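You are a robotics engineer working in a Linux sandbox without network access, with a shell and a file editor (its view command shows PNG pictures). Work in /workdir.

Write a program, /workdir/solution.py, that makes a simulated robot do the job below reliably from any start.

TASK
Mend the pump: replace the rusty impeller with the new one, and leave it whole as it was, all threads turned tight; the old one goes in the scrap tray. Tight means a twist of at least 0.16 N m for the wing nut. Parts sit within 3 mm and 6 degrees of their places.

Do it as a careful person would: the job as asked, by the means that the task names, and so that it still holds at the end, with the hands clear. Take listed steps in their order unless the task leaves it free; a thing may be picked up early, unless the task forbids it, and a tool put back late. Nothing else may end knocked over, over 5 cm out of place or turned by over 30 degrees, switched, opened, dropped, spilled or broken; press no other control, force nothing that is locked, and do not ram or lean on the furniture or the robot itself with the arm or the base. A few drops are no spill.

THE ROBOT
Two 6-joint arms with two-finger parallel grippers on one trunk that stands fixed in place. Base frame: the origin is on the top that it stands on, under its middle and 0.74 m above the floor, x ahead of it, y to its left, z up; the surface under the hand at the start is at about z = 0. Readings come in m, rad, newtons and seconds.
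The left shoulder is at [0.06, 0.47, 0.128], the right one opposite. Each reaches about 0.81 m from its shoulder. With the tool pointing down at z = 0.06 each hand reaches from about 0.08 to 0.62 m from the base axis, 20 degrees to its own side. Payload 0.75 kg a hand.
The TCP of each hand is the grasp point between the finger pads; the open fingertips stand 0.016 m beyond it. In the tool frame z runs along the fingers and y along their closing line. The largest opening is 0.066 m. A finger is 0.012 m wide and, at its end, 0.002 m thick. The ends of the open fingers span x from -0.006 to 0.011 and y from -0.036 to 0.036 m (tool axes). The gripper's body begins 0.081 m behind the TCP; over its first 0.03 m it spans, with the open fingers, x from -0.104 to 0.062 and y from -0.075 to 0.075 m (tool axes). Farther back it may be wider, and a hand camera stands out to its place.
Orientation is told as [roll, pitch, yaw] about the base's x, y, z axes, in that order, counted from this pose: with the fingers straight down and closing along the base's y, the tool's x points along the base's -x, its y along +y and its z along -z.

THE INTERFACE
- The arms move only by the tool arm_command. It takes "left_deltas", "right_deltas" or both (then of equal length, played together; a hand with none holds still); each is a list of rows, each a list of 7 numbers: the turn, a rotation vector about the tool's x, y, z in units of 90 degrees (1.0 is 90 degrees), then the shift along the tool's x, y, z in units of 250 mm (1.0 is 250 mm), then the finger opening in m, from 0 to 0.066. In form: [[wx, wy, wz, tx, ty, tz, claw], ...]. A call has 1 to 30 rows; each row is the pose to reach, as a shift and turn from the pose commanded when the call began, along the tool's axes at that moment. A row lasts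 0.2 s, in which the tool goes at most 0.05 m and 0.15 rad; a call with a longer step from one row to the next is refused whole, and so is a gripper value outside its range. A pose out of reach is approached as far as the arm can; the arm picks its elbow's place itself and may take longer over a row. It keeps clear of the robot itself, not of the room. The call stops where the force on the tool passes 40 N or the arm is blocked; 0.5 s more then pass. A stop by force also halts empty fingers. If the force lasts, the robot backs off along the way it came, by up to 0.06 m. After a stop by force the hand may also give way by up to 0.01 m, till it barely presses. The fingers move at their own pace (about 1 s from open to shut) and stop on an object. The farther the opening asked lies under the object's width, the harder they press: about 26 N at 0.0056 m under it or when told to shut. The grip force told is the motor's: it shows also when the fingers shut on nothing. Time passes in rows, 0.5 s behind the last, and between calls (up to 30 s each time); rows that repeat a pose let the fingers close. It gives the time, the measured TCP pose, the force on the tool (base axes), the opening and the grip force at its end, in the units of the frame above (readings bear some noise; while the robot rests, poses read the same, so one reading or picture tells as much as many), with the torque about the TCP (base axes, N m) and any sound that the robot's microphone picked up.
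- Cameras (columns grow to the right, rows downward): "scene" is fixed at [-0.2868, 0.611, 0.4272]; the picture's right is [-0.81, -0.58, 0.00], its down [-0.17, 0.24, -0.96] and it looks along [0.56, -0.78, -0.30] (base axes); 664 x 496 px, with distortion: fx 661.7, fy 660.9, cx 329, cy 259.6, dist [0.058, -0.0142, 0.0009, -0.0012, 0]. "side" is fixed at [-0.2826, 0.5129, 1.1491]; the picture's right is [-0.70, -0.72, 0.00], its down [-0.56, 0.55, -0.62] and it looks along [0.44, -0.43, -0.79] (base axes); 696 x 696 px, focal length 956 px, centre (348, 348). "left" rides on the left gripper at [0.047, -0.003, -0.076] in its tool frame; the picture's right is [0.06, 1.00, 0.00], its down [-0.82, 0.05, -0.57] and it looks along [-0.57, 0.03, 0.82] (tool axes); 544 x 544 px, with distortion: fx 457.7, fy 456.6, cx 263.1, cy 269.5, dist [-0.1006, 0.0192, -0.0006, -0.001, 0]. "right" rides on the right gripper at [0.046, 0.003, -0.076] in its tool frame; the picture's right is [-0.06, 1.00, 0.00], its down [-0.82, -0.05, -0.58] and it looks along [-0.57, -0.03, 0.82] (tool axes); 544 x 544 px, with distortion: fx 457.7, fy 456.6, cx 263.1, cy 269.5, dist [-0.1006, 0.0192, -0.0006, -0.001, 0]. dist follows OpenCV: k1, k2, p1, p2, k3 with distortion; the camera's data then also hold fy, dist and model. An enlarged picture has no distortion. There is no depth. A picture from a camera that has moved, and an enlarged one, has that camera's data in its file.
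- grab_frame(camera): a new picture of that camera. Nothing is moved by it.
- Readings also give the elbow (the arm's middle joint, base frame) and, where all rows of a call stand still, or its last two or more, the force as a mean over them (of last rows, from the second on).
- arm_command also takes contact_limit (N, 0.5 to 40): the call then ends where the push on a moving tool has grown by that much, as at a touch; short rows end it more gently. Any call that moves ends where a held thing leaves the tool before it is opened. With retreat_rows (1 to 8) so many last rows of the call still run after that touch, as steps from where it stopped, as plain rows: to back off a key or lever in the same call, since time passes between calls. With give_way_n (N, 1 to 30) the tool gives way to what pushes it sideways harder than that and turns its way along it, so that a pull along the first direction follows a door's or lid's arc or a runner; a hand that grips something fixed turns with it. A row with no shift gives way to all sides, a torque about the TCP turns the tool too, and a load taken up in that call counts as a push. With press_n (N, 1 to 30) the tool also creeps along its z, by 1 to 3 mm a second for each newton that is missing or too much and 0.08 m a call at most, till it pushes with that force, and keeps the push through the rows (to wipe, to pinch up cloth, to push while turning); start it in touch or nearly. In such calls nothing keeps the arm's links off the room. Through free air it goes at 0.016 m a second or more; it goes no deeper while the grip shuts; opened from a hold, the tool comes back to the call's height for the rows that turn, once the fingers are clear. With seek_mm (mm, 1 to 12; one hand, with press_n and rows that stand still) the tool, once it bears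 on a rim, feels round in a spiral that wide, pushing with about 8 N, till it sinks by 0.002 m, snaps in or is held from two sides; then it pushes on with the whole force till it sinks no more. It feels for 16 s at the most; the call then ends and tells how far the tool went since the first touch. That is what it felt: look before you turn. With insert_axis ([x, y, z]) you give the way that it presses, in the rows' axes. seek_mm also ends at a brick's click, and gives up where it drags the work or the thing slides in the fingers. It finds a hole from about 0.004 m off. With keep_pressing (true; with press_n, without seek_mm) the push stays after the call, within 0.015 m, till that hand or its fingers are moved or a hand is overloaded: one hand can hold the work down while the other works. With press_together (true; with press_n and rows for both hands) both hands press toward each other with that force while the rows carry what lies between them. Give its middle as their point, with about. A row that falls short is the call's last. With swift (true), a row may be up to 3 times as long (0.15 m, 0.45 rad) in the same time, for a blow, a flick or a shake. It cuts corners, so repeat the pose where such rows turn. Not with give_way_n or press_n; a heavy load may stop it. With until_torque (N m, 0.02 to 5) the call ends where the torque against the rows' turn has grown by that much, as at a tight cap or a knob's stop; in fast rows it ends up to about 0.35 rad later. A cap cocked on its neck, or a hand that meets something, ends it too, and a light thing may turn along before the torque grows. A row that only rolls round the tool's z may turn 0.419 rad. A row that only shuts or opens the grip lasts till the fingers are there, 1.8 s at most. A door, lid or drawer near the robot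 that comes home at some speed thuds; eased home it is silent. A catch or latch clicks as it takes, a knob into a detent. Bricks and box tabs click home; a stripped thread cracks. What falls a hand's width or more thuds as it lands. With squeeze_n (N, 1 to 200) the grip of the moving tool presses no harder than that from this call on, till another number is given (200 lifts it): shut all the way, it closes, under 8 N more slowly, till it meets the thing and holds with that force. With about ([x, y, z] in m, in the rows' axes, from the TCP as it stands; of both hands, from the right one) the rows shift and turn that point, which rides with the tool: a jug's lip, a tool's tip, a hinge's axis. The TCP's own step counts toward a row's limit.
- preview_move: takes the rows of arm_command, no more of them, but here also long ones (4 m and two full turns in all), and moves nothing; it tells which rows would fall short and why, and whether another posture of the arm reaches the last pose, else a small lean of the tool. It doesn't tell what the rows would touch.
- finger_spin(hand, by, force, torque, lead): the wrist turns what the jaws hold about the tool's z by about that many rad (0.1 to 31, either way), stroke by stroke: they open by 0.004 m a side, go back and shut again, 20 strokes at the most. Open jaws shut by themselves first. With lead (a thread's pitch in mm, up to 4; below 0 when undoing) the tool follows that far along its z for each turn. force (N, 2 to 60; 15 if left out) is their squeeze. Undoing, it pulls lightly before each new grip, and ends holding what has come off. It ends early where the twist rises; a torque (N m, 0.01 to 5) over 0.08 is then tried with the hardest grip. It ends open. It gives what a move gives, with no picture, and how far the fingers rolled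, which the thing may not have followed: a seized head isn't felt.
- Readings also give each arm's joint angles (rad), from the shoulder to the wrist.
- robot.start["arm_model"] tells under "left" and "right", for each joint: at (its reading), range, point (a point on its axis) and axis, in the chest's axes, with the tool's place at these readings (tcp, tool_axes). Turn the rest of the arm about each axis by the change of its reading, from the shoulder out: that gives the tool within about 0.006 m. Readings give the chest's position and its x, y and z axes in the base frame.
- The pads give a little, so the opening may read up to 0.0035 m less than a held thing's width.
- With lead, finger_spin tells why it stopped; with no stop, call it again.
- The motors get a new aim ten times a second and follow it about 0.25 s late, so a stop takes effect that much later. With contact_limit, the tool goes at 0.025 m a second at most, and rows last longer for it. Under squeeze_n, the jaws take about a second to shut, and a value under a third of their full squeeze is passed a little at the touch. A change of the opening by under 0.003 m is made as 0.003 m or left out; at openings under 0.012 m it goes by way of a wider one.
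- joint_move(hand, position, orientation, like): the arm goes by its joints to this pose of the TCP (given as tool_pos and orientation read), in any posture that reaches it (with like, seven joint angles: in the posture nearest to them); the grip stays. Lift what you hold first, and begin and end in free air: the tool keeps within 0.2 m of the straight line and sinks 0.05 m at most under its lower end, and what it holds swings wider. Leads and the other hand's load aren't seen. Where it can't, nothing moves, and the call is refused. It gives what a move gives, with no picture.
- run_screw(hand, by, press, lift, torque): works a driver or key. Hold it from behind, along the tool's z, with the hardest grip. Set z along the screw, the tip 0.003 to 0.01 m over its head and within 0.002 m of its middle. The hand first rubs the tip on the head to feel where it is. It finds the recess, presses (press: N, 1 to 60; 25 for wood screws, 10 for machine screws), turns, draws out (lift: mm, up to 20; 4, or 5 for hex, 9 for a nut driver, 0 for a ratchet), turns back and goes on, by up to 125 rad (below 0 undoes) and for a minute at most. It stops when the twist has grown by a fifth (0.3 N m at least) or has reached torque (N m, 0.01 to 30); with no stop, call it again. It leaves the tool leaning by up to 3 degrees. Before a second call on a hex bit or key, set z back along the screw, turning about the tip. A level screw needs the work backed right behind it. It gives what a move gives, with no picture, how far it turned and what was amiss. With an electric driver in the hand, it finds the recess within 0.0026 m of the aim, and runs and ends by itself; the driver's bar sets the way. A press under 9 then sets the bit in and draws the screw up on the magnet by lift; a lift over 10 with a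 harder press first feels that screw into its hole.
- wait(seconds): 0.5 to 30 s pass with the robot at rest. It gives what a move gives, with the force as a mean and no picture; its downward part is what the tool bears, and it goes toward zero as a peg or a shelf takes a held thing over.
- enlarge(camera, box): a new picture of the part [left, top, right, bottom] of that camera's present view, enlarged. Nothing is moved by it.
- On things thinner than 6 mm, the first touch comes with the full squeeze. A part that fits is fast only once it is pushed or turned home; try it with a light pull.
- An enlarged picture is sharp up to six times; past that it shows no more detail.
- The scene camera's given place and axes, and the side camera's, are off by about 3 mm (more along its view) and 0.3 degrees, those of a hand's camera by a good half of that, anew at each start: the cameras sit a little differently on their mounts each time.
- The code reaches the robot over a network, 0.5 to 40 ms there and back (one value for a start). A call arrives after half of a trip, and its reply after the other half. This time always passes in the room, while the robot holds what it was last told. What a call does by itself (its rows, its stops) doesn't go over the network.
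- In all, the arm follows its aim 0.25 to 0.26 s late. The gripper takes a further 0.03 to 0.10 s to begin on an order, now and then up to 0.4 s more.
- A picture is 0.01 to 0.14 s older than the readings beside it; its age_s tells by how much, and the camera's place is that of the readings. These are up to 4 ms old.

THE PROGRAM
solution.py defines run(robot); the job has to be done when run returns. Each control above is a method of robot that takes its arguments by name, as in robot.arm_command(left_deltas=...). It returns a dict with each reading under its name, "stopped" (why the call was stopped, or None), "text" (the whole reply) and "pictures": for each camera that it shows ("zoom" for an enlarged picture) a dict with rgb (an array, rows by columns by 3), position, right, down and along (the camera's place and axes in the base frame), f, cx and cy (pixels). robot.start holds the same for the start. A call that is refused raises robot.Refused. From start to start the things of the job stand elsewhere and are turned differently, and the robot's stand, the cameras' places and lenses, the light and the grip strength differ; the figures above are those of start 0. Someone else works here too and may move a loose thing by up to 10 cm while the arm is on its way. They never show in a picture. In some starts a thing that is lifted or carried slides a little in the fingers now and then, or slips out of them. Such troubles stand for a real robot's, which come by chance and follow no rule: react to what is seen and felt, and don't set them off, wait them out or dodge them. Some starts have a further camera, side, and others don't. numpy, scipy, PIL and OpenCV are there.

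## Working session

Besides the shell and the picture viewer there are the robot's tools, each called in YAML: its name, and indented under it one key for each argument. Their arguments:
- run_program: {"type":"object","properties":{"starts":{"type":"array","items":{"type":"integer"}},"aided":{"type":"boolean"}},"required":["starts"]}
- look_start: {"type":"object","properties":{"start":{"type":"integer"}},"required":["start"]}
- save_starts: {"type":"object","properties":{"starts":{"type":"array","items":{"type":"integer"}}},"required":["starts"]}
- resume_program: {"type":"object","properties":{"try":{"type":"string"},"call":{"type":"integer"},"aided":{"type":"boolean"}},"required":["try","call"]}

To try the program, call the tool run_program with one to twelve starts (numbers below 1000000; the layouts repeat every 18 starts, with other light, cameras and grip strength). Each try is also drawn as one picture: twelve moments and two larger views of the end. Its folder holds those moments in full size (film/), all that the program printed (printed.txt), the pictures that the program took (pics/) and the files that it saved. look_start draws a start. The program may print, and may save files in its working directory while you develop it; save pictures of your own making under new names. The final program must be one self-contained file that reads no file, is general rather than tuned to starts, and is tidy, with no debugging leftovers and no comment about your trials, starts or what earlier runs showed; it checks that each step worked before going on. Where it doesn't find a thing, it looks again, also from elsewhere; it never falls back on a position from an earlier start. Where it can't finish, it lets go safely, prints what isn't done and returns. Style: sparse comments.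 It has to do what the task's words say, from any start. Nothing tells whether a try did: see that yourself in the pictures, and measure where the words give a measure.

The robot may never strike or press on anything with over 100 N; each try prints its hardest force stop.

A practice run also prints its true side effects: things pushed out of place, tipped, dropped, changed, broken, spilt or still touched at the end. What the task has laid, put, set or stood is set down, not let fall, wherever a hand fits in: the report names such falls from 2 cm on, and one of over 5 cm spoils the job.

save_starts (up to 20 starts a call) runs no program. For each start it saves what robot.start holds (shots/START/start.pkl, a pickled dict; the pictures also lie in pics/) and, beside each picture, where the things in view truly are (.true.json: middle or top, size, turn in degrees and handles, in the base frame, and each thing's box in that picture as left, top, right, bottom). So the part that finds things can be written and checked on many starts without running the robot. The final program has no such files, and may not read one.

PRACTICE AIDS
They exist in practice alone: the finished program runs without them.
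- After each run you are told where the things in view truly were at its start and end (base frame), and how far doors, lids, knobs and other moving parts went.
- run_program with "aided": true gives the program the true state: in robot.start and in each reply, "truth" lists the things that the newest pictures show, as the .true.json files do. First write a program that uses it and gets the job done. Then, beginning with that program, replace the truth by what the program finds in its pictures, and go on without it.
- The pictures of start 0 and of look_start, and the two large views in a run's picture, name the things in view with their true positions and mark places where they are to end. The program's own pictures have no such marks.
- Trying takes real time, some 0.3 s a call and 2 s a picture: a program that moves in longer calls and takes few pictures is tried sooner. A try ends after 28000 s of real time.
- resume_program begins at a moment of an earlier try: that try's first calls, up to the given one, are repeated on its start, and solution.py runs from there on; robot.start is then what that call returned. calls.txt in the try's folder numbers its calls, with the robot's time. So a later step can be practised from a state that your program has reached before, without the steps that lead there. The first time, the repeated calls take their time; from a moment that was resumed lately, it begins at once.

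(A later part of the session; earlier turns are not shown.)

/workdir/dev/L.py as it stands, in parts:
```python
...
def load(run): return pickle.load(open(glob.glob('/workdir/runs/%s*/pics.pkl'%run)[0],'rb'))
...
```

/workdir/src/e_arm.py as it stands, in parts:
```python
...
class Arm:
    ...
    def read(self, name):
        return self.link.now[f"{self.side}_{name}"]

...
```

run_program:
  starts: [0,1,2,4,8,9,14,17]
  aided: true

```text
start 0: the program ran to its end; ended at 405 s after 311 calls; force stops 0; side effects: cp worn is still touched; picture: runs/023_start0/film.png
truly, at the start (base frame, m): new impeller middle [0.186, -0.137, 0.014], turned 3.0 degrees; pump cover middle [0.31, -0.003, 0.109], turned -90.0 degrees; wing nut middle [0.31, 0.055, 0.113], turned -90.0 degrees; wing nut middle [0.31, -0.061, 0.113], turned -90.0 degrees; rusty impeller middle [0.31, -0.003, 0.094], turned -90.0 degrees; scrap top [0.271, 0.153, 0.004], turned 179.0 degrees; scrap tray middle [0.271, 0.153, 0.014], turned 179.0 degrees; pump leaflet middle [0.614, -0.097, 0.133], turned -93.0 degrees
truly, at the end (base frame, m): new impeller middle [0.186, -0.137, 0.014], turned 3.0 degrees; pump cover middle [0.334, -0.37, 0.017], turned -89.0 degrees; wing nut middle [0.151, 0.029, 0.011], turned 125.0 degrees; wing nut middle [0.315, -0.188, 0.011], turned -82.0 degrees; rusty impeller middle [0.31, -0.003, 0.094], turned -90.0 degrees; scrap top [0.271, 0.153, 0.004], turned 179.0 degrees; scrap tray middle [0.271, 0.153, 0.014], turned 179.0 degrees; pump leaflet middle [0.614, -0.097, 0.133], turned -93.0 degrees
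shut right wing nut 0.0155
[214] shut right wing nut 0.0155
[216] pull 0.0000
[222] shut right wing nut 0.0155
[224] pull -0.0000
[229] shut right wing nut 0.0155
[231] pull 0.0000
[238] shut right wing nut 0.0158
[240] pull 0.0000
[246] shut right wing nut 0.0158
[248] pull 0.0100
[250] grip right wing nut score 0.43 share 0.98 [ 0.5 -0.1  0.7 -0.1 -0.2 -7.6] | true [ 1.   0.1  0.7  0.8 -1.6 -0.4] tilt 2
[252] grip right wing nut score 0.46 share 0.98 [-0.1 -0.   0.2  0.  -0.1  0.1] | true [-1.5 -0.3  1.7 -0.2 -0.2 -0.2] tilt 1
[254] set down right wing nut [ 0.9  1.2  1.1  0.2 -0.1 -0. ]
strokes 13
[257] ==== right wing nut, t=353
[264] shut cover 0.0291
[266] grip cover score 0.40 share 0.65 [ 0.  -0.   0.  -0.3  0.1  0.2] | true [-0.4 -0.4 -0.1 -0.3  0.2 -0.2] tilt 0
[268] grip cover score 0.41 share 0.65 [ 0.  -0.  -0.1  0.1 -0.1  0.1] | true [-1.8 -0.3  0.7 -0.1  0.1 -0.1] tilt 0
[270] set down cover [ 0.6 -0.1  1.2 -0.1  0.1  0.1]
[273] ==== open, t=374
[276] seat rusty impeller score 0.32 share 0.96 [ 0.3  0.1 -0.9  0.   0.   0.1] | true [ 0.3  0.1 -0.9  0.   0.  -0.2] tilt 0
[288] shut rusty impeller 0.0174
[288] gripped [309.8  -7.4 108.1] yaw 29.9 F [1.6, 2.7, -0.6] T [-0.02, 0.07, -0.01] w 0.0174 26.1
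[290] F 8 hand 0.1 imp 0.0 [309.8  -7.3 108.2] yaw 29.9 F [-2.7, -3.7, -14.9] T [0.12, -0.05, -0.03] w 0.0174 26.2
[292] F 10 hand 0.1 imp 0.0 [309.8  -7.3 108.2] yaw 29.9 F [-3.8, -4.7, -18.2] T [0.15, -0.01, 0.03] w 0.0174 26.3
[294] F 12 hand 1.7 imp 0.0 [309.6  -7.5 109.8] yaw 30.0 F [2.1, 5.8, -9.2] T [-0.16, 0.17, 0.01] w 0.0174 25.8
[296] F 12 hand 1.7 imp 0.0 [309.6  -7.5 109.8] yaw 30.0 F [2.3, 3.2, -14.2] T [-0.07, 0.1, -0.02] w 0.0174 25.6
[298] F 14 hand 1.8 imp 0.0 [309.6  -7.5 109.9] yaw 30.1 F [0.9, 0.5, -18.1] T [0.1, -0.01, -0.06] w 0.0174 26.8
[300] F 16 hand 2.7 imp 0.0 [309.6  -7.4 110.8] yaw 30.0 F [-2.2, -3.0, -19.2] T [0.07, 0.03, 0.01] w 0.0174 25.9
[302] F 16 hand 3.0 imp 0.0 [309.5  -7.5 111.1] yaw 30.0 F [1.1, 1.5, -18.9] T [0.09, 0.0, -0.02] w 0.0174 25.7
[304] F 18 hand 3.2 imp 0.0 [309.3  -7.4 111.3] yaw 30.1 F [-1.0, 1.4, -19.1] T [0.11, 0.04, 0.0] w 0.0174 26.0
[306] F 20 hand 3.7 imp 0.0 [309.1  -7.2 111.8] yaw 30.5 F [1.4, 2.1, -19.9] T [0.06, 0.03, 0.05] w 0.0174 25.3
[308] F 22 hand 4.2 imp 0.0 [309.   -7.  112.3] yaw 30.7 F [0.5, 2.3, -19.0] T [0.11, 0.09, 0.05] w 0.0174 26.5
[310] F 24 hand 6.7 imp 0.0 [309.   -6.6 114.8] yaw 31.0 F [1.1, 3.7, -19.6] T [0.04, 0.11, 0.01] w 0.0174 26.1
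[311] ==== pulled, t=404

start 1: the program ran to its end; ended at 417 s after 322 calls; force stops 0; side effects: cp worn is still touched; picture: runs/023_start1/film.png
truly, at the start (base frame, m): new impeller middle [0.395, -0.327, 0.014], turned 28.0 degrees; pump cover middle [0.26, -0.053, 0.109], turned -90.0 degrees; wing nut middle [0.26, 0.005, 0.113], turned -90.0 degrees; wing nut middle [0.26, -0.111, 0.113], turned -90.0 degrees; rusty impeller middle [0.26, -0.053, 0.094], turned -90.0 degrees; scrap top [0.265, 0.163, 0.004], turned -22.0 degrees; scrap tray middle [0.265, 0.163, 0.014], turned -22.0 degrees; pump leaflet middle [0.565, 0.075, 0.133], turned -90.0 degrees
truly, at the end (base frame, m): new impeller middle [0.395, -0.327, 0.014], turned 28.0 degrees; pump cover middle [0.083, -0.164, 0.017], turned -89.0 degrees; wing nut middle [0.139, 0.063, 0.011], turned 109.0 degrees; wing nut middle [0.212, -0.231, 0.011], turned -82.0 degrees; rusty impeller middle [0.26, -0.053, 0.097], turned -90.0 degrees; scrap top [0.265, 0.163, 0.004], turned -22.0 degrees; scrap tray middle [0.265, 0.163, 0.014], turned -22.0 degrees; pump leaflet middle [0.565, 0.075, 0.133], turned -90.0 degrees
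.2] | true [-2.3  0.9 -0.7 -0.1  4.6  0.6] tilt 1
[255] set down right wing nut [ 1.5  0.8 -0.5 -0.1 -0.  -0.1]
strokes 13
[258] ==== right wing nut, t=361
[269] shut cover 0.0292
[271] grip cover score 0.38 share 0.66 [-0.3  0.   0.4 -0.2 -0.2  0.2] | true [-0.2  0.4  0.3 -0.7  0.  -0.1] tilt 0
[273] grip cover score 0.38 share 0.66 [-0.   0.  -0.1  0.2 -0.2 -0.1] | true [-1.2  1.4  1.2  0.  -0.3  0. ] tilt 0
[275] set down cover [-0.4  1.8  1.   0.2  0.2  0.1]
[278] ==== open, t=385
[281] seat rusty impeller score 0.30 share 0.94 [ 0.2  0.1 -0.2  0.  -0.   0.3] | true [ 0.2  0.1 -0.2  0.  -0.   0.1] tilt 0
[291] shut rusty impeller 0.0172
[291] gripped [262.  -52.  107.6] yaw 29.9 F [1.1, 2.5, 0.8] T [-0.08, -0.04, -0.04] w 0.0172 33.4
[293] F 8 hand 0.1 imp 0.0 [262.  -52.  107.7] yaw 29.9 F [-2.1, -3.3, -15.3] T [0.16, -0.04, 0.03] w 0.0172 33.3
[295] F 10 hand 0.1 imp 0.0 [262.  -52.  107.7] yaw 29.9 F [-0.2, -3.1, -14.5] T [0.05, -0.11, -0.03] w 0.0172 33.0
[297] F 12 hand 0.1 imp 0.0 [262.  -52.  107.7] yaw 29.9 F [0.5, -0.9, -13.9] T [-0.07, -0.01, 0.03] w 0.0172 32.7
[299] F 14 hand 0.3 imp 0.0 [262.1 -52.1 107.8] yaw 29.6 F [-1.4, -3.1, -18.7] T [0.06, -0.04, -0.08] w 0.0172 32.5
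[301] F 16 hand 0.4 imp 0.0 [262.  -52.2 108. ] yaw 29.5 F [0.7, -0.8, -18.3] T [0.04, -0.09, 0.0] w 0.0172 32.7
[303] F 18 hand 0.8 imp 0.0 [262.5 -52.3 108.4] yaw 29.3 F [-0.7, -2.7, -19.3] T [0.05, -0.07, 0.02] w 0.0172 32.7
[305] F 20 hand 1.6 imp 1.0 [262.4 -52.2 109.2] yaw 29.0 F [-1.1, -2.6, -20.7] T [0.03, -0.12, -0.03] w 0.0172 32.7
[307] F 20 hand 2.6 imp 2.0 [262.3 -52.4 110.1] yaw 28.8 F [-0.9, -3.2, -20.1] T [0.02, -0.09, -0.01] w 0.0172 32.9
[309] F 20 hand 4.3 imp 3.0 [262.4 -52.5 111.9] yaw 28.5 F [0.6, -2.2, -16.8] T [-0.18, 0.02, -0.02] w 0.0172 33.2
[311] F 20 hand 4.8 imp 3.0 [262.5 -52.7 112.3] yaw 28.1 F [0.6, -1.9, -21.2] T [0.0, -0.14, -0.04] w 0.0172 33.0
[313] F 22 hand 5.6 imp 3.0 [262.8 -52.7 113.2] yaw 27.6 F [0.2, -3.6, -21.3] T [-0.09, -0.12, 0.02] w 0.0172 32.5
[315] F 22 hand 6.3 imp 3.0 [263.3 -53.2 113.9] yaw 26.9 F [0.3, -3.0, -21.4] T [-0.11, -0.2, 0.05] w 0.0172 33.2
[317] F 22 hand 7.3 imp 3.0 [263.2 -53.3 114.9] yaw 26.0 F [-0.2, -4.2, -21.1] T [-0.24, -0.21, 0.01] w 0.0174 32.7
[319] F 22 hand 8.6 imp 3.0 [263.7 -53.3 116.2] yaw 24.9 F [1.6, -2.2, -19.4] T [-0.34, -0.23, -0.02] w 0.0176 33.0
[321] F 22 hand 10.3 imp 3.0 [264.  -53.9 117.8] yaw 23.5 F [1.6, -4.2, -19.4] T [-0.28, -0.26, 0.05] w 0.0176 32.7
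[322] ==== pulled, t=417

start 2: the program ran to its end; ended at 403 s after 318 calls; force stops 0; side effects: cp worn is still touched; picture: runs/023_start2/film.png
truly, at the start (base frame, m): new impeller middle [0.282, -0.158, 0.014], turned 107.0 degrees; pump cover middle [0.26, -0.053, 0.109], turned -90.0 degrees; wing nut middle [0.26, 0.005, 0.113], turned -90.0 degrees; wing nut middle [0.26, -0.111, 0.113], turned -90.0 degrees; rusty impeller middle [0.26, -0.053, 0.094], turned -90.0 degrees; scrap top [0.171, 0.138, 0.004], turned -105.0 degrees; scrap tray middle [0.171, 0.138, 0.014], turned -105.0 degrees; pump leaflet middle [0.477, -0.063, 0.133], turned -101.0 degrees
truly, at the end (base frame, m): new impeller middle [0.282, -0.158, 0.014], turned 107.0 degrees; pump cover middle [0.214, -0.301, 0.017], turned -75.0 degrees; wing nut middle [0.324, 0.243, 0.011], turned 79.0 degrees; wing nut middle [0.099, -0.154, 0.011], turned -113.0 degrees; rusty impeller middle [0.26, -0.053, 0.094], turned -90.0 degrees; scrap top [0.171, 0.138, 0.004], turned -105.0 degrees; pump leaflet middle [0.477, -0.063, 0.133], turned -101.0 degrees; scrap tray middle [0.171, 0.138, 0.014], turned -105.0 degrees; tool battery middle [0.28, 0.74, 0.168], turned -90.0 degrees
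g nut 0.0152
[217] shut right wing nut 0.0152
[219] pull 0.0001
[227] shut right wing nut 0.0152
[229] pull 0.0000
[236] shut right wing nut 0.0152
[238] pull 0.0001
[244] shut right wing nut 0.0156
[246] pull 0.0001
[253] shut right wing nut 0.0156
[255] pull 0.0059
[257] grip right wing nut score 0.42 share 0.97 [-0.4 -0.1 -0.3 -0.2 -0.1 -7.7] | true [ 0.2  0.3 -0.   0.4 -0.5 -0.3] tilt 1
[260] grip right wing nut score 0.44 share 0.97 [-0.1  0.   0.1 -0.1 -0.5  0.2] | true [ 0.5  0.8 -1.2  0.1 -0.7  0.1] tilt 0
[262] set down right wing nut [-0.8  2.5 -0.1  0.2 -0.1 -0.2]
strokes 13
[265] ==== right wing nut, t=354
[271] shut cover 0.0293
[273] grip cover score 0.37 share 0.68 [ 0.4  0.1  0.1 -0.2 -0.1 -0.1] | true [-0.  -0.4  0.3 -0.8  0.2 -0.1] tilt 1
[275] grip cover score 0.37 share 0.68 [-0.   0.  -0.1  0.1  0.   0.1] | true [ 0.5  0.5  0.3 -0.1 -0.1 -0.5] tilt 0
[277] set down cover [ 1.2  0.9  1.1 -0.   0.3 -0.3]
[280] ==== open, t=375
[283] seat rusty impeller score 0.29 share 0.94 [ 0.2 -0.1 -0.1 -0.1 -0.1  0.4] | true [ 0.2 -0.1 -0.1 -0.1 -0.1  0.3] tilt 0
[295] shut rusty impeller 0.0172
[295] gripped [262.  -48.4 107.5] yaw 30.1 F [-2.3, -4.6, 0.9] T [0.05, -0.09, -0.02] w 0.0172 33.5
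[297] F 8 hand -0.0 imp 0.0 [261.8 -48.3 107.5] yaw 30.0 F [-0.2, -0.2, -14.9] T [0.14, -0.11, -0.01] w 0.0172 32.3
[299] F 10 hand -0.0 imp 0.0 [261.8 -48.3 107.5] yaw 30.0 F [1.8, 4.5, -15.1] T [-0.02, 0.02, 0.01] w 0.0172 33.1
[301] F 12 hand -0.0 imp 0.0 [261.8 -48.3 107.5] yaw 30.1 F [0.8, 1.9, -16.7] T [0.02, 0.07, -0.02] w 0.0172 32.9
[303] F 14 hand 0.1 imp 0.0 [261.8 -48.3 107.6] yaw 30.2 F [-1.2, -1.2, -17.8] T [0.02, 0.03, 0.03] w 0.0172 33.4
[305] F 16 hand 0.4 imp 0.0 [261.6 -48.4 107.9] yaw 30.2 F [-2.0, -1.2, -19.6] T [0.09, 0.03, -0.01] w 0.0172 32.6
[307] F 18 hand 1.5 imp 0.0 [261.6 -48.4 109.1] yaw 30.3 F [-2.4, -3.0, -20.6] T [0.08, 0.06, 0.03] w 0.0172 32.7
[309] F 18 hand 2.4 imp 0.0 [261.6 -48.4 110. ] yaw 30.5 F [-2.4, -3.7, -20.0] T [0.08, 0.02, 0.01] w 0.0172 33.0
[311] F 18 hand 2.8 imp 0.0 [261.5 -48.2 110.4] yaw 30.7 F [-1.6, -0.1, -17.9] T [0.08, 0.07, 0.04] w 0.0172 33.0
[313] F 20 hand 3.1 imp 0.0 [261.4 -48.  110.7] yaw 31.0 F [-1.1, -1.1, -20.4] T [0.05, 0.07, 0.04] w 0.0172 33.3
[315] F 22 hand 4.8 imp 0.0 [261.3 -47.8 112.3] yaw 31.4 F [-2.1, -1.1, -20.1] T [0.1, 0.08, 0.08] w 0.0172 33.4
[317] F 22 hand 6.9 imp 0.0 [260.9 -47.6 114.5] yaw 32.0 F [-2.2, -2.5, -20.9] T [0.12, 0.07, 0.06] w 0.0172 33.3
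[318] ==== pulled, t=403

start 4: the program ran to its end; ended at 404 s after 307 calls; force stops 0; side effects: cp worn is still touched; picture: runs/023_start4/film.png
truly, at the start (base frame, m): new impeller middle [0.199, -0.182, 0.014], turned -134.0 degrees; pump cover middle [0.31, -0.053, 0.109], turned -90.0 degrees; wing nut middle [0.31, 0.005, 0.113], turned -90.0 degrees; wing nut middle [0.31, -0.111, 0.113], turned -90.0 degrees; rusty impeller middle [0.31, -0.053, 0.094], turned -90.0 degrees; scrap top [0.384, 0.069, 0.004], turned -2.0 degrees; scrap tray middle [0.384, 0.069, 0.014], turned -2.0 degrees; pump leaflet middle [0.591, 0.037, 0.133], turned -94.0 degrees
truly, at the end (base frame, m): new impeller middle [0.199, -0.182, 0.014], turned -134.0 degrees; pump cover middle [0.357, -0.294, 0.017], turned -89.0 degrees; wing nut middle [0.159, 0.052, 0.011], turned 94.0 degrees; wing nut middle [0.139, -0.085, 0.011], turned -38.0 degrees; rusty impeller middle [0.31, -0.053, 0.104], turned -90.0 degrees; scrap top [0.384, 0.069, 0.004], turned -2.0 degrees; scrap tray middle [0.384, 0.069, 0.014], turned -2.0 degrees; pump leaflet middle [0.591, 0.037, 0.133], turned -94.0 degrees; tool battery middle [0.33, 0.74, 0.168], turned -90.0 degrees
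[184] shut right wing nut 0.0155
[189] shut right wing nut 0.0154
[194] shut right wing nut 0.0154
[199] shut right wing nut 0.0154
[207] shut right wing nut 0.0154
[209] pull 0.0000
[216] shut right wing nut 0.0155
[218] pull 0.0000
[226] shut right wing nut 0.0157
[228] pull 0.0002
[236] shut right wing nut 0.0157
[238] pull 0.0000
[244] shut right wing nut 0.0157
[246] pull 0.0069
[248] grip right wing nut score 0.43 share 0.97 [ 0.1 -0.   0.4 -0.1 -0.4 -8.2] | true [-0.  -0.1  0.8  0.3 -1.   0.1] tilt 1
[250] grip right wing nut score 0.44 share 0.97 [ 0.1  0.3 -0.6  0.2  0.1 -0.1] | true [-0.1  0.2 -0.1  0.5  0.1  0. ] tilt 1
[252] set down right wing nut [ 0.5  0.8 -0.6 -0.1 -0.  -0. ]
strokes 13
[255] ==== right wing nut, t=354
[267] shut cover 0.0290
[269] grip cover score 0.43 share 0.69 [ 0.1 -0.  -0.   0.1 -0.2  0.2] | true [-0.2 -0.   0.1 -0.6  0.2  0. ] tilt 1
[271] grip cover score 0.41 share 0.69 [ 0.  -0.  -0.1 -0.1  0.  -0. ] | true [-0.5 -0.   0.7 -0.3  0.1  0. ] tilt 0
[273] set down cover [ 1.3  1.1  0.8 -0.2  0.1  0.1]
[276] ==== open, t=379
[279] seat rusty impeller score 0.30 share 0.94 [ 0.3 -0.1 -0.7 -0.1  0.1  0.2] | true [ 0.3 -0.1 -0.7 -0.1  0.1  0.1] tilt 0
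[286] shut rusty impeller 0.0172
[286] gripped [315.2 -41.8 107.1] yaw 30.1 F [1.9, 2.2, 1.2] T [-0.06, -0.01, -0.06] w 0.0172 30.2
[288] F 8 hand -0.0 imp 0.0 [315.1 -41.7 107.1] yaw 30.2 F [-3.8, -5.0, -14.8] T [0.06, 0.03, 0.08] w 0.0172 30.2
[290] F 10 hand 0.8 imp 0.0 [315.  -41.8 107.9] yaw 30.2 F [-3.6, -4.1, -16.1] T [0.14, -0.03, 0.07] w 0.0172 30.1
[292] F 10 hand 1.1 imp 1.0 [315.1 -42.1 108.2] yaw 30.2 F [-2.8, -4.7, -16.2] T [0.13, -0.03, 0.06] w 0.0172 29.9
[294] F 12 hand 1.3 imp 1.0 [315.1 -42.1 108.4] yaw 30.2 F [-1.7, -2.5, -15.7] T [0.04, -0.1, -0.04] w 0.0172 30.0
[296] F 14 hand 1.8 imp 2.0 [314.8 -41.9 108.9] yaw 30.2 F [0.9, -0.3, -14.1] T [0.06, 0.02, 0.04] w 0.0172 29.7
[298] F 16 hand 3.5 imp 3.0 [315.2 -42.  110.6] yaw 30.2 F [0.9, 0.5, -15.1] T [-0.02, 0.09, 0.09] w 0.0172 30.5
[300] F 16 hand 3.8 imp 4.0 [315.3 -41.9 110.9] yaw 30.2 F [0.0, 0.5, -15.5] T [0.0, 0.02, 0.03] w 0.0172 29.9
[302] F 18 hand 5.4 imp 5.0 [315.  -42.  112.5] yaw 30.2 F [-1.1, -2.2, -17.7] T [0.05, -0.01, 0.03] w 0.0172 29.5
[304] F 18 hand 7.4 imp 7.0 [315.  -41.7 114.5] yaw 30.2 F [-1.0, -1.4, -17.7] T [0.06, 0.01, 0.0] w 0.0172 30.0
[306] F 18 hand 9.7 imp 9.0 [315.  -42.  116.9] yaw 30.2 F [-0.8, -2.3, -16.9] T [0.06, 0.02, 0.02] w 0.0172 29.9
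[307] ==== pulled, t=404

start 8: the program ran to its end; ended at 402 s after 305 calls; force stops 0; side effects: cp worn is still touched; picture: runs/023_start8/film.png
truly, at the start (base frame, m): new impeller middle [0.298, -0.086, 0.014], turned 179.0 degrees; pump cover middle [0.31, 0.047, 0.109], turned -90.0 degrees; wing nut middle [0.31, 0.105, 0.113], turned -90.0 degrees; wing nut middle [0.31, -0.011, 0.113], turned -90.0 degrees; rusty impeller middle [0.31, 0.047, 0.094], turned -90.0 degrees; scrap top [0.406, 0.245, 0.004], turned -117.0 degrees; scrap tray middle [0.406, 0.245, 0.014], turned -117.0 degrees; pump leaflet middle [0.602, 0.105, 0.133], turned -89.0 degrees
truly, at the end (base frame, m): new impeller middle [0.298, -0.086, 0.014], turned 179.0 degrees; pump cover middle [0.191, 0.264, 0.017], turned -90.0 degrees; wing nut middle [0.142, 0.125, 0.011], turned 108.0 degrees; wing nut middle [0.16, -0.066, 0.011], turned -113.0 degrees; rusty impeller middle [0.31, 0.047, 0.095], turned -90.0 degrees; scrap top [0.406, 0.245, 0.004], turned -117.0 degrees; scrap tray middle [0.406, 0.245, 0.014], turned -117.0 degrees; pump leaflet middle [0.602, 0.105, 0.133], turned -89.0 degrees
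t wing nut 0.0154
[185] shut right wing nut 0.0154
[192] shut right wing nut 0.0154
[199] shut right wing nut 0.0154
[205] shut right wing nut 0.0154
[207] pull 0.0001
[214] shut right wing nut 0.0154
[216] pull 0.0002
[222] shut right wing nut 0.0157
[224] pull 0.0001
[232] shut right wing nut 0.0157
[234] pull 0.0002
[241] shut right wing nut 0.0157
[243] pull 0.0107
[245] grip right wing nut score 0.39 share 0.97 [-0.7 -0.3 -0.7 -0.2  0.1 -8.5] | true [ 0.2  0.2 -0.2  0.9 -0.5  0.2] tilt 1
[248] grip right wing nut score 0.40 share 0.97 [-0.3 -0.  -1.8 -0.  -0.1 -0.7] | true [-0.4  1.   0.3  0.3 -0.2 -0.2] tilt 0
[250] set down right wing nut [ 0.1  1.3 -0.2  0.1 -0.1 -0.1]
strokes 13
[253] ==== right wing nut, t=350
[264] shut cover 0.0291
[266] grip cover score 0.38 share 0.68 [ 0.3  0.3 -0.4 -0.  -0.6 -0.2] | true [ 0.   0.9 -0.4  0.3 -0.4 -0.2] tilt 0
[268] grip cover score 0.42 share 0.68 [-0.   0.  -0.1 -0.2 -0.1 -0. ] | true [-0.3 -0.3  1.6 -0.  -0.   0. ] tilt 0
[270] set down cover [ 0.5 -0.4  1.2 -0.  -0.1  0.1]
[273] ==== open, t=377
[276] seat rusty impeller score 0.30 share 0.95 [ 0.3  0.2 -0.1  0.2 -0.   0.3] | true [ 0.3  0.2 -0.1  0.2 -0.   0.3] tilt 0
[284] shut rusty impeller 0.0171
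[284] gripped [305.7  51.2 107.6] yaw -29.8 F [-3.9, 3.6, 0.4] T [-0.04, -0.05, -0.07] w 0.0171 32.4
[286] F 8 hand -0.1 imp 0.0 [305.6  51.2 107.5] yaw -29.9 F [4.1, -6.8, -5.0] T [0.17, 0.06, 0.0] w 0.0171 31.8
[288] F 10 hand -0.1 imp 0.0 [305.6  51.1 107.5] yaw -30.0 F [1.7, -3.7, -9.1] T [0.02, 0.11, -0.01] w 0.0171 32.4
[290] F 12 hand -0.0 imp 0.0 [305.6  51.1 107.6] yaw -30.1 F [2.2, -6.9, -7.8] T [0.15, 0.19, -0.02] w 0.0171 32.4
[292] F 14 hand -0.0 imp 0.0 [305.6  51.1 107.6] yaw -30.1 F [0.8, -4.1, -12.0] T [0.08, 0.09, 0.04] w 0.0171 31.7
[294] F 16 hand 0.3 imp 0.0 [305.4  51.  107.9] yaw -30.5 F [0.5, -0.3, -14.0] T [-0.07, 0.03, -0.07] w 0.0171 32.0
[296] F 18 hand 0.6 imp 0.0 [305.2  50.8 108.2] yaw -30.9 F [1.5, -4.4, -14.1] T [0.13, 0.13, -0.05] w 0.0171 31.5
[298] F 20 hand 1.1 imp 0.0 [305.2  50.6 108.7] yaw -31.4 F [0.4, -3.3, -15.7] T [-0.06, 0.13, -0.03] w 0.0171 31.8
[300] F 22 hand 1.7 imp 1.0 [304.8  50.5 109.3] yaw -31.8 F [-2.4, 1.1, -18.1] T [-0.11, 0.1, 0.01] w 0.0171 32.2
[302] F 24 hand 3.9 imp 1.0 [304.9  49.9 111.5] yaw -32.4 F [-2.9, -0.2, -20.8] T [-0.23, 0.18, -0.04] w 0.0174 31.7
[304] F 24 hand 7.4 imp 1.0 [305.   49.4 115. ] yaw -33.3 F [-3.9, 2.1, -20.4] T [-0.24, 0.21, -0.01] w 0.0174 32.7
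[305] ==== pulled, t=402

start 9: the program ran to its end; ended at 412 s after 323 calls; force stops 0; side effects: cp worn is still touched; picture: runs/023_start9/film.png
truly, at the start (base frame, m): new impeller middle [0.17, 0.108, 0.014], turned -170.0 degrees; pump cover middle [0.26, 0.047, 0.109], turned -90.0 degrees; wing nut middle [0.26, 0.105, 0.113], turned -90.0 degrees; wing nut middle [0.26, -0.011, 0.113], turned -90.0 degrees; scrap top [0.232, 0.259, 0.004], turned -109.0 degrees; scrap tray middle [0.232, 0.259, 0.014], turned -109.0 degrees; pump leaflet middle [0.509, 0.116, 0.133], turned -81.0 degrees
truly, at the end (base frame, m): new impeller middle [0.17, 0.108, 0.014], turned -170.0 degrees; pump cover middle [0.341, 0.478, 0.017], turned -90.0 degrees; wing nut middle [0.129, 0.0, 0.011], turned 33.0 degrees; wing nut middle [0.19, -0.123, 0.011], turned -83.0 degrees; rusty impeller middle [0.26, 0.047, 0.104], turned -89.0 degrees; scrap top [0.232, 0.259, 0.004], turned -109.0 degrees; scrap tray middle [0.232, 0.259, 0.014], turned -109.0 degrees; pump leaflet middle [0.509, 0.116, 0.133], turned -81.0 degrees
ng nut 0.0157
[258] pull 0.0088
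[260] grip right wing nut score 0.40 share 0.98 [ 0.6 -0.1  0.6 -0.1 -0.4 -7.8] | true [ 0.1 -0.1  1.2  1.3 -0.6  0. ] tilt 2
[262] grip right wing nut score 0.40 share 0.97 [-0.1  0.   0.2  0.2 -0.3  0.1] | true [-1.7  0.1  1.7  0.2 -0.5  0.5] tilt 1
[264] set down right wing nut [ 0.4  1.6  1.3  0.  -0.2 -0.1]
strokes 13
[267] ==== right wing nut, t=357
[276] shut cover 0.0290
[278] grip cover score 0.38 share 0.68 [ 0.3  0.1 -0.3 -0.1 -0.4 -0.2] | true [ 0.3  0.6  0.1  0.1 -0.3 -0.3] tilt 0
[280] grip cover score 0.41 share 0.68 [0.  0.  0.  0.1 0.1 0.2] | true [-3.6  2.6  0.5  0.2  0.4 -0.2] tilt 0
[282] set down cover [ 0.9 -0.7  0.3  0.1  0.3  0.1]
[285] ==== open, t=382
[288] seat rusty impeller score 0.31 share 0.94 [ 0.2  0.1 -0.4  0.1  0.   0.4] | true [ 0.2  0.1 -0.4  0.1  0.   0.3] tilt 0
[296] shut rusty impeller 0.0173
[296] gripped [260.1  42.5 108.2] yaw -29.7 F [-1.3, 2.6, 2.1] T [0.07, 0.02, 0.01] w 0.0173 32.8
[298] F 8 hand 0.1 imp 0.0 [260.1  42.6 108.3] yaw -29.7 F [-2.0, 2.8, -12.4] T [-0.07, -0.04, -0.01] w 0.0173 32.8
[300] F 10 hand 1.1 imp 0.0 [259.9  42.8 109.3] yaw -29.7 F [0.2, 3.2, -10.1] T [0.11, -0.03, 0.0] w 0.0173 32.8
[302] F 10 hand 1.1 imp 0.0 [259.9  42.8 109.3] yaw -29.7 F [0.5, -0.1, -9.7] T [0.13, 0.03, -0.04] w 0.0173 32.3
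[304] F 12 hand 1.3 imp 0.0 [259.9  42.8 109.5] yaw -29.7 F [-1.4, 3.2, -15.1] T [0.0, -0.07, 0.01] w 0.0173 33.0
[306] F 14 hand 2.6 imp 2.0 [260.1  42.6 110.8] yaw -29.6 F [0.8, 0.2, -12.5] T [0.13, 0.0, 0.0] w 0.0173 32.7
[308] F 14 hand 2.8 imp 2.0 [260.1  42.5 111. ] yaw -29.6 F [0.2, 2.5, -15.0] T [-0.02, -0.11, 0.02] w 0.0173 33.1
[310] F 16 hand 3.1 imp 2.0 [260.1  42.5 111.3] yaw -29.6 F [0.3, 1.5, -15.9] T [-0.08, -0.02, -0.05] w 0.0173 33.1
[312] F 18 hand 3.7 imp 3.0 [260.1  42.5 111.8] yaw -29.4 F [-0.9, 3.7, -17.3] T [-0.05, -0.09, 0.02] w 0.0173 33.3
[314] F 20 hand 4.6 imp 4.0 [260.2  42.5 112.7] yaw -29.4 F [-0.4, 3.5, -18.7] T [-0.02, -0.07, -0.03] w 0.0173 33.0
[316] F 20 hand 5.6 imp 5.0 [260.   42.6 113.7] yaw -29.4 F [-1.5, 3.7, -17.6] T [-0.01, -0.03, -0.06] w 0.0173 32.5
[318] F 20 hand 6.6 imp 6.0 [260.6  42.6 114.8] yaw -29.2 F [-0.9, 4.2, -17.2] T [-0.05, -0.02, -0.01] w 0.0173 33.5
[320] F 20 hand 7.2 imp 6.0 [260.5  42.6 115.4] yaw -29.0 F [-0.6, 4.7, -17.3] T [0.01, -0.06, -0.02] w 0.0173 32.9
[322] F 22 hand 10.7 imp 10.0 [260.8  42.4 118.9] yaw -28.8 F [-1.0, 6.2, -17.8] T [0.02, -0.07, -0.03] w 0.0173 32.9
[323] ==== pulled, t=412

start 14: the program ran to its end; ended at 353 s after 260 calls; force stops 0; side effects: none; picture: runs/023_start14/film.png
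truly, at the start (base frame, m): new impeller middle [0.171, -0.005, 0.014], turned 34.0 degrees; pump cover middle [0.26, -0.053, 0.109], turned -90.0 degrees; wing nut middle [0.26, 0.005, 0.113], turned -90.0 degrees; wing nut middle [0.26, -0.111, 0.113], turned -90.0 degrees; scrap top [0.242, 0.119, 0.004], turned -101.0 degrees; scrap tray middle [0.242, 0.119, 0.014], turned -101.0 degrees; pump leaflet middle [0.537, 0.045, 0.133], turned -89.0 degrees
truly, at the end (base frame, m): new impeller middle [0.171, -0.005, 0.014], turned 34.0 degrees; pump cover middle [0.26, -0.053, 0.109], turned -90.0 degrees; wing nut middle [0.089, 0.22, 0.011], turned 65.0 degrees; wing nut middle [0.177, -0.265, 0.008], turned -26.0 degrees; rusty impeller middle [0.26, -0.053, 0.094], turned -90.0 degrees; scrap top [0.242, 0.119, 0.004], turned -101.0 degrees; scrap tray middle [0.242, 0.119, 0.014], turned -101.0 degrees; pump leaflet middle [0.537, 0.045, 0.133], turned -89.0 degrees
ut 0.0153
[84] shut left wing nut 0.0156
[92] shut left wing nut 0.0156
[99] shut left wing nut 0.0156
[107] shut left wing nut 0.0156
[109] pull 0.0002
[115] shut left wing nut 0.0156
[117] pull 0.0002
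[125] shut left wing nut 0.0156
[127] pull 0.0002
[135] shut left wing nut 0.0156
[137] pull 0.0002
[145] shut left wing nut 0.0156
[147] pull 0.0103
[149] grip left wing nut score 0.42 share 0.99 [ -0.6   0.1   1.5   0.3   0.3 -10.8] | true [-1.5 -0.   2.   0.1  1.4  0. ] tilt 1
[151] grip left wing nut score 0.46 share 0.99 [-0.1  0.  -0.2  0.1  0.3 -0. ] | true [-3.6  0.9  2.  -0.3  0.2  0.4] tilt 1
[153] set down left wing nut [ 0.8 -1.7  2.1  0.1  0.   0.2]
strokes 13
[156] ==== left wing nut, t=214
[159] seat right wing nut score 0.33 share 1.00 [-0.1 -0.2  0.3  0.1 -0.1  0.1] | true [-0.  -0.2  0.4  0.1 -0.1  0.1] tilt 0
[166] shut right wing nut 0.0156
[171] shut right wing nut 0.0156
[179] shut right wing nut 0.0156
[184] shut right wing nut 0.0156
[189] shut right wing nut 0.0156
[194] shut right wing nut 0.0156
[201] shut right wing nut 0.0156
[206] shut right wing nut 0.0153
[213] shut right wing nut 0.0156
[218] shut right wing nut 0.0153
[220] pull 0.0002
[228] shut right wing nut 0.0153
[230] pull -0.0000
[238] shut right wing nut 0.0153
[240] pull 0.0000
[248] shut right wing nut 0.0153
[250] pull 0.0001
[255] shut right wing nut 0.0156
[257] pull 0.0078
[259] grip right wing nut score 0.42 share 0.97 [ 0.2  0.2  0.6  0.1 -0.5 -6.1] | true [ 0.1  0.7  1.2  1.  -1.3 -0.4] tilt 1
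[260] STOP stopped in row 9 (right hand): the held thing left the tool; the commanded pose is now the measured one
Traceback (most recent call last):
  File "solution.py", line 1124, in run
    try: f(robot)
         ~^^^^^^^
  File "solution.py", line 1132, in run
    for nut in job.nuts: job.undo(nut); print('strokes',nut.strokes); checkpoint(job,nut.name)
                         ~~~~~~~~^^^^^
  File "solution.py", line 1047, in undo
    self.put_aside(arm)
    ~~~~~~~~~~~~~~^^^^^
  File "solution.py", line 964, in put_aside
    self.set_down(arm, self.free_spot(arm.held, arms or [arm]))
    ~~~~~~~~~~~~~^^^^^^^^^^^^^^^^^^^^^^^^^^^^^^^^^^^^^^^^^^^^^^
  File "solution.py", line 952, in set_down
    self.travel(arm, lift(pose @ inv(part.grip), rise))
    ~~~~~~~~~~~^^^^^^^^^^^^^^^^^^^^^^^^^^^^^^^^^^^^^^^^
  File "solution.py", line 736, in travel
    raise Trouble(f"the {arm.side} arm was stopped on its way")
<run_path>.Trouble: the right arm was stopped on its way

start 17: the program ran to its end; ended at 413 s after 320 calls; force stops 0; side effects: cp worn is still touched; picture: runs/023_start17/film.png
truly, at the start (base frame, m): new impeller middle [0.202, -0.237, 0.014], turned -44.0 degrees; pump cover middle [0.16, 0.047, 0.109], turned -90.0 degrees; wing nut middle [0.16, 0.105, 0.113], turned -90.0 degrees; wing nut middle [0.16, -0.011, 0.113], turned -90.0 degrees; rusty impeller middle [0.16, 0.047, 0.094], turned -90.0 degrees; scrap top [0.164, 0.281, 0.004], turned -76.0 degrees; pump leaflet middle [0.383, 0.071, 0.133], turned -90.0 degrees; scrap tray middle [0.164, 0.281, 0.014], turned -76.0 degrees
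truly, at the end (base frame, m): new impeller middle [0.202, -0.237, 0.014], turned -44.0 degrees; pump cover middle [0.34, 0.46, 0.017], turned -91.0 degrees; wing nut middle [0.084, 0.163, 0.011], turned 141.0 degrees; wing nut middle [0.111, -0.135, 0.011], turned -82.0 degrees; rusty impeller middle [0.16, 0.047, 0.097], turned -90.0 degrees; scrap top [0.164, 0.281, 0.004], turned -76.0 degrees; pump leaflet middle [0.383, 0.071, 0.133], turned -90.0 degrees; scrap tray middle [0.164, 0.281, 0.014], turned -76.0 degrees
 wing nut 0.0157
[250] pull 0.0104
[252] grip right wing nut score 0.39 share 0.99 [ 0.2 -0.1  0.7  0.1 -0.6 -6.7] | true [ 1.4 -0.6  0.4  1.  -1.4  0.5] tilt 1
[255] grip right wing nut score 0.42 share 0.99 [-0.7 -0.1  0.9 -0.   0.5  0. ] | true [-1.1 -0.7  1.5  0.1  0.2 -0.3] tilt 1
[257] set down right wing nut [-0.6  0.5  1.6 -0.   0.1  0.1]
strokes 13
[260] ==== right wing nut, t=354
[273] shut cover 0.0291
[275] grip cover score 0.40 share 0.69 [ 0.3  0.   0.2  0.  -0.1 -0.4] | true [ 0.3  0.4 -0.1  0.6 -0.  -0.2] tilt 0
[277] grip cover score 0.40 share 0.69 [ 0.  -0.1 -0.1  0.   0.   0.1] | true [-6.6  3.2  0.4  0.3  0.3  0. ] tilt 0
[279] set down cover [1.3 0.5 0.2 0.1 0.1 0.1]
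[282] ==== open, t=384
[285] seat rusty impeller score 0.31 share 0.97 [ 0.4 -0.1 -0.2  0.3  0.   0.5] | true [ 0.4 -0.1 -0.2  0.3  0.   0.7] tilt 0
[293] shut rusty impeller 0.0171
[293] gripped [163.   49.9 108.9] yaw -30.0 F [-1.0, -0.8, -0.8] T [0.2, -0.03, 0.05] w 0.0171 32.8
[295] F 8 hand 0.0 imp 0.0 [163.   50.  108.9] yaw -30.0 F [-0.7, 2.5, -14.6] T [-0.15, 0.01, -0.01] w 0.0171 33.3
[297] F 10 hand 0.1 imp 0.0 [163.  50. 109.] yaw -30.2 F [-1.9, 4.3, -16.7] T [-0.11, 0.03, -0.03] w 0.0171 32.7
[299] F 12 hand 0.2 imp 0.0 [163.   50.  109.1] yaw -30.2 F [-1.8, 3.6, -18.1] T [-0.12, 0.0, 0.01] w 0.0171 33.2
[301] F 14 hand 0.4 imp 0.0 [163.   50.  109.2] yaw -30.3 F [-2.2, 2.3, -17.1] T [-0.14, 0.03, -0.03] w 0.0171 33.1
[303] F 16 hand 1.1 imp 1.0 [162.8  49.9 110. ] yaw -30.6 F [-2.4, 3.4, -18.6] T [-0.03, 0.02, -0.03] w 0.0171 32.4
[305] F 16 hand 1.3 imp 1.0 [162.8  49.9 110.2] yaw -30.6 F [-1.5, 0.9, -17.8] T [-0.06, 0.04, 0.01] w 0.0171 33.6
[307] F 18 hand 1.5 imp 1.0 [162.6  49.9 110.4] yaw -30.9 F [-1.7, 2.6, -20.2] T [-0.15, 0.08, -0.04] w 0.0171 33.3
[309] F 20 hand 2.3 imp 2.0 [162.6  49.7 111.2] yaw -31.3 F [-2.7, 2.7, -21.2] T [-0.11, 0.06, 0.01] w 0.0171 33.1
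[311] F 20 hand 2.8 imp 2.0 [162.5  49.7 111.7] yaw -31.8 F [-2.3, 3.1, -21.4] T [-0.09, 0.08, -0.05] w 0.0171 33.4
[313] F 22 hand 3.9 imp 2.0 [162.5  49.5 112.8] yaw -32.4 F [-3.0, 2.6, -22.4] T [-0.14, 0.09, 0.05] w 0.0171 33.0
[315] F 22 hand 6.3 imp 3.0 [162.7  49.  115.2] yaw -33.0 F [-3.5, 3.5, -21.5] T [-0.2, 0.15, 0.0] w 0.0174 33.3
[317] F 22 hand 7.4 imp 3.0 [162.5  48.9 116.2] yaw -34.0 F [-3.7, 3.8, -22.3] T [-0.23, 0.24, -0.02] w 0.0174 32.6
[319] F 22 hand 9.9 imp 3.0 [162.4  48.4 118.8] yaw -35.1 F [-3.2, 4.4, -21.2] T [-0.18, 0.2, -0.08] w 0.0174 32.7
[320] ==== pulled, t=413
```

View /workdir/runs/023_start14/film.png

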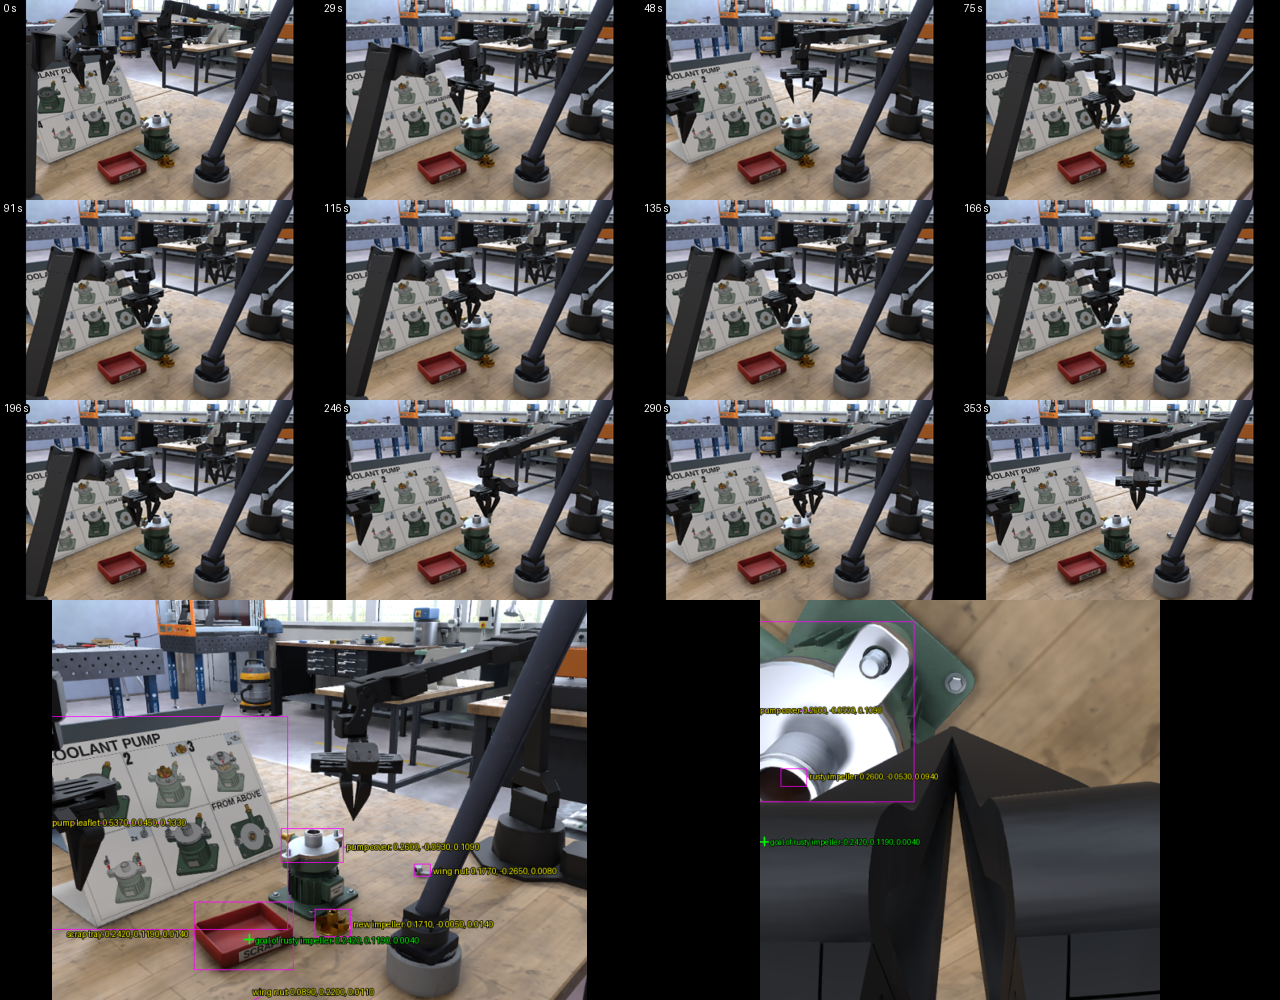

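```bash
cd /workdir && grep -h -E "calibrate|offset|====" runs/023_start9/printed.txt | cut -c1-150; python3 - <<'EOF'
exec(open('/workdir/dev/L.py').read())
L,k=load('023_start14')
for e in k['log'][-4:]:
    print(e['n'],e['time_s'],e['right_tool_pos'],e['right_width'],e['right_contact_force'],len(e['k']['right_deltas']),e['stopped'])
print(k['log'][-1]['text'])
print(np.array(k['log'][-1]['k']['right_deltas'])[:,3:6]*250)
EOF
```

```text
[8] calibrate left score 0.45 share 0.71 [-4.  -5.4  3.7 -2.4  0.5  2.1]
[10] calibrate left score 0.46 share 1.00 [ 0.   0.6 -0.1 -0.2  0.3 -0. ]
[12] calibrate left score 0.50 share 0.59 [-0.2 -0.5 -0.2  0.1  0.  -0.1]
[14] calibrate left score 0.45 share 0.63 [ 0.2  0.3  0.1  0.2 -0.3  0. ]
[16] calibrate left score 0.44 share 0.95 [-0.2  0.5 -0.1  0.1 -0.3  0. ]
[23] calibrate right score 0.42 share 0.77 [-1.3  8.5  1.8  1.   0.  -0.5]
[25] calibrate right score 0.42 share 1.00 [ 0.1 -0.8  0.   0.   0.3  0.1]
[27] calibrate right score 0.47 share 0.64 [-0.2 -0.  -0.1 -0.3 -0.2  0.1]
[29] calibrate right score 0.44 share 0.67 [ 0.2  0.1 -0.  -0.1 -0.2  0. ]
[31] calibrate right score 0.39 share 0.92 [ 0.5 -0.2 -0.2  0.5 -0.   0.1]
offset [-1.3 -4.  -0. ] -0.08096704102092205
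[31] ==== ready, t=52
[149] ==== left wing nut, t=204
[267] ==== right wing nut, t=357
[285] ==== open, t=382
[323] ==== pulled, t=412
256 347.9 [0.2615, -0.1144, 0.1266] 0.0156 [0.0, -0.4, 0.2] 8 None
257 349.0 [0.2627, -0.1121, 0.1343] 0.0156 [0.9, 1.2, -2.8] 3 None
258 350.1 [0.2629, -0.1112, 0.1513] 0.0156 [0.7, 0.3, -2.8] 3 None
260 353.0 [0.2262, -0.1196, 0.1525] 0.0 [0.0, -0.7, -1.0] 30 stopped in row 9 (right hand): the held thing left the tool; the commanded pose is now the measured one
time_s: 353.0
left_tool_pos: [0.2231, 0.3749, 0.2016]
left_orientation: [-0.052, -0.017, 0.009]
left_contact_force: [-0.2, -0.6, 1.1]
left_torque: [0.0, 0.0, 0.02]
left_width: 0.0477
left_grip_force: 0.0
left_joint angles: [0.487, -0.597, 0.0, 2.196, 0.038, 1.503, 0.492]
left_elbow: [-0.0449, 0.5261, 0.41]
right_tool_pos: [0.2262, -0.1196, 0.1525]
right_orientation: [-0.007, 0.004, 2.4]
right_contact_force: [0.0, -0.7, -1.0]
right_torque: [-0.01, -0.05, -0.03]
right_width: 0.0
right_grip_force: 26.1
right_joint angles: [1.131, 0.117, 0.0, 1.677, -0.007, 1.342, -1.267]
right_elbow: [0.1, -0.3851, 0.419]
right joints allow a turn about the tool's z of: [4.189, -1.745]
chest position: [-0.0, 0.0, 0.128]
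chest axes: [[1.0, 0.0, 0.0], [0.0, 1.0, 0.0], [0.0, 0.0, 1.0]]
heard: thud
stopped in row 9 (right hand): the held thing left the tool; the commanded pose is now the measured one
[[  -0.447    0.257    4.733]
 [  -8.204    1.817    2.411]
 [ -13.708    2.834    2.458]
 [ -19.212    3.851    2.501]
 [ -24.716    4.867    2.54 ]
 [ -30.22     5.884    2.575]
 [ -35.723    6.9      2.606]
 [ -41.625    7.711    2.635]
 [ -47.531    8.53     2.658]
 [ -53.039    9.555    2.676]
 [ -58.547   10.579    2.69 ]
 [ -64.055   11.603    2.701]
 [ -69.563   12.627    2.707]
 [ -75.07    13.651    2.709]
 [ -80.578   14.675    2.708]
 [ -86.085   15.7      2.703]
 [ -90.758   17.049    2.705]
 [ -96.258   18.065    2.697]
 [-101.758   19.081    2.684]
 [-107.258   20.096    2.667]
 [-112.757   21.112    2.646]
 [-118.256   22.127    2.621]
 [-123.755   23.143    2.592]
 [-129.254   24.158    2.558]
 [-134.752   25.172    2.521]
 [-140.249   26.187    2.48 ]
 [-145.747   27.201    2.434]
 [-151.244   28.215    2.384]
 [-156.741   29.229    2.33 ]
 [-162.238   30.242    2.272]]
```

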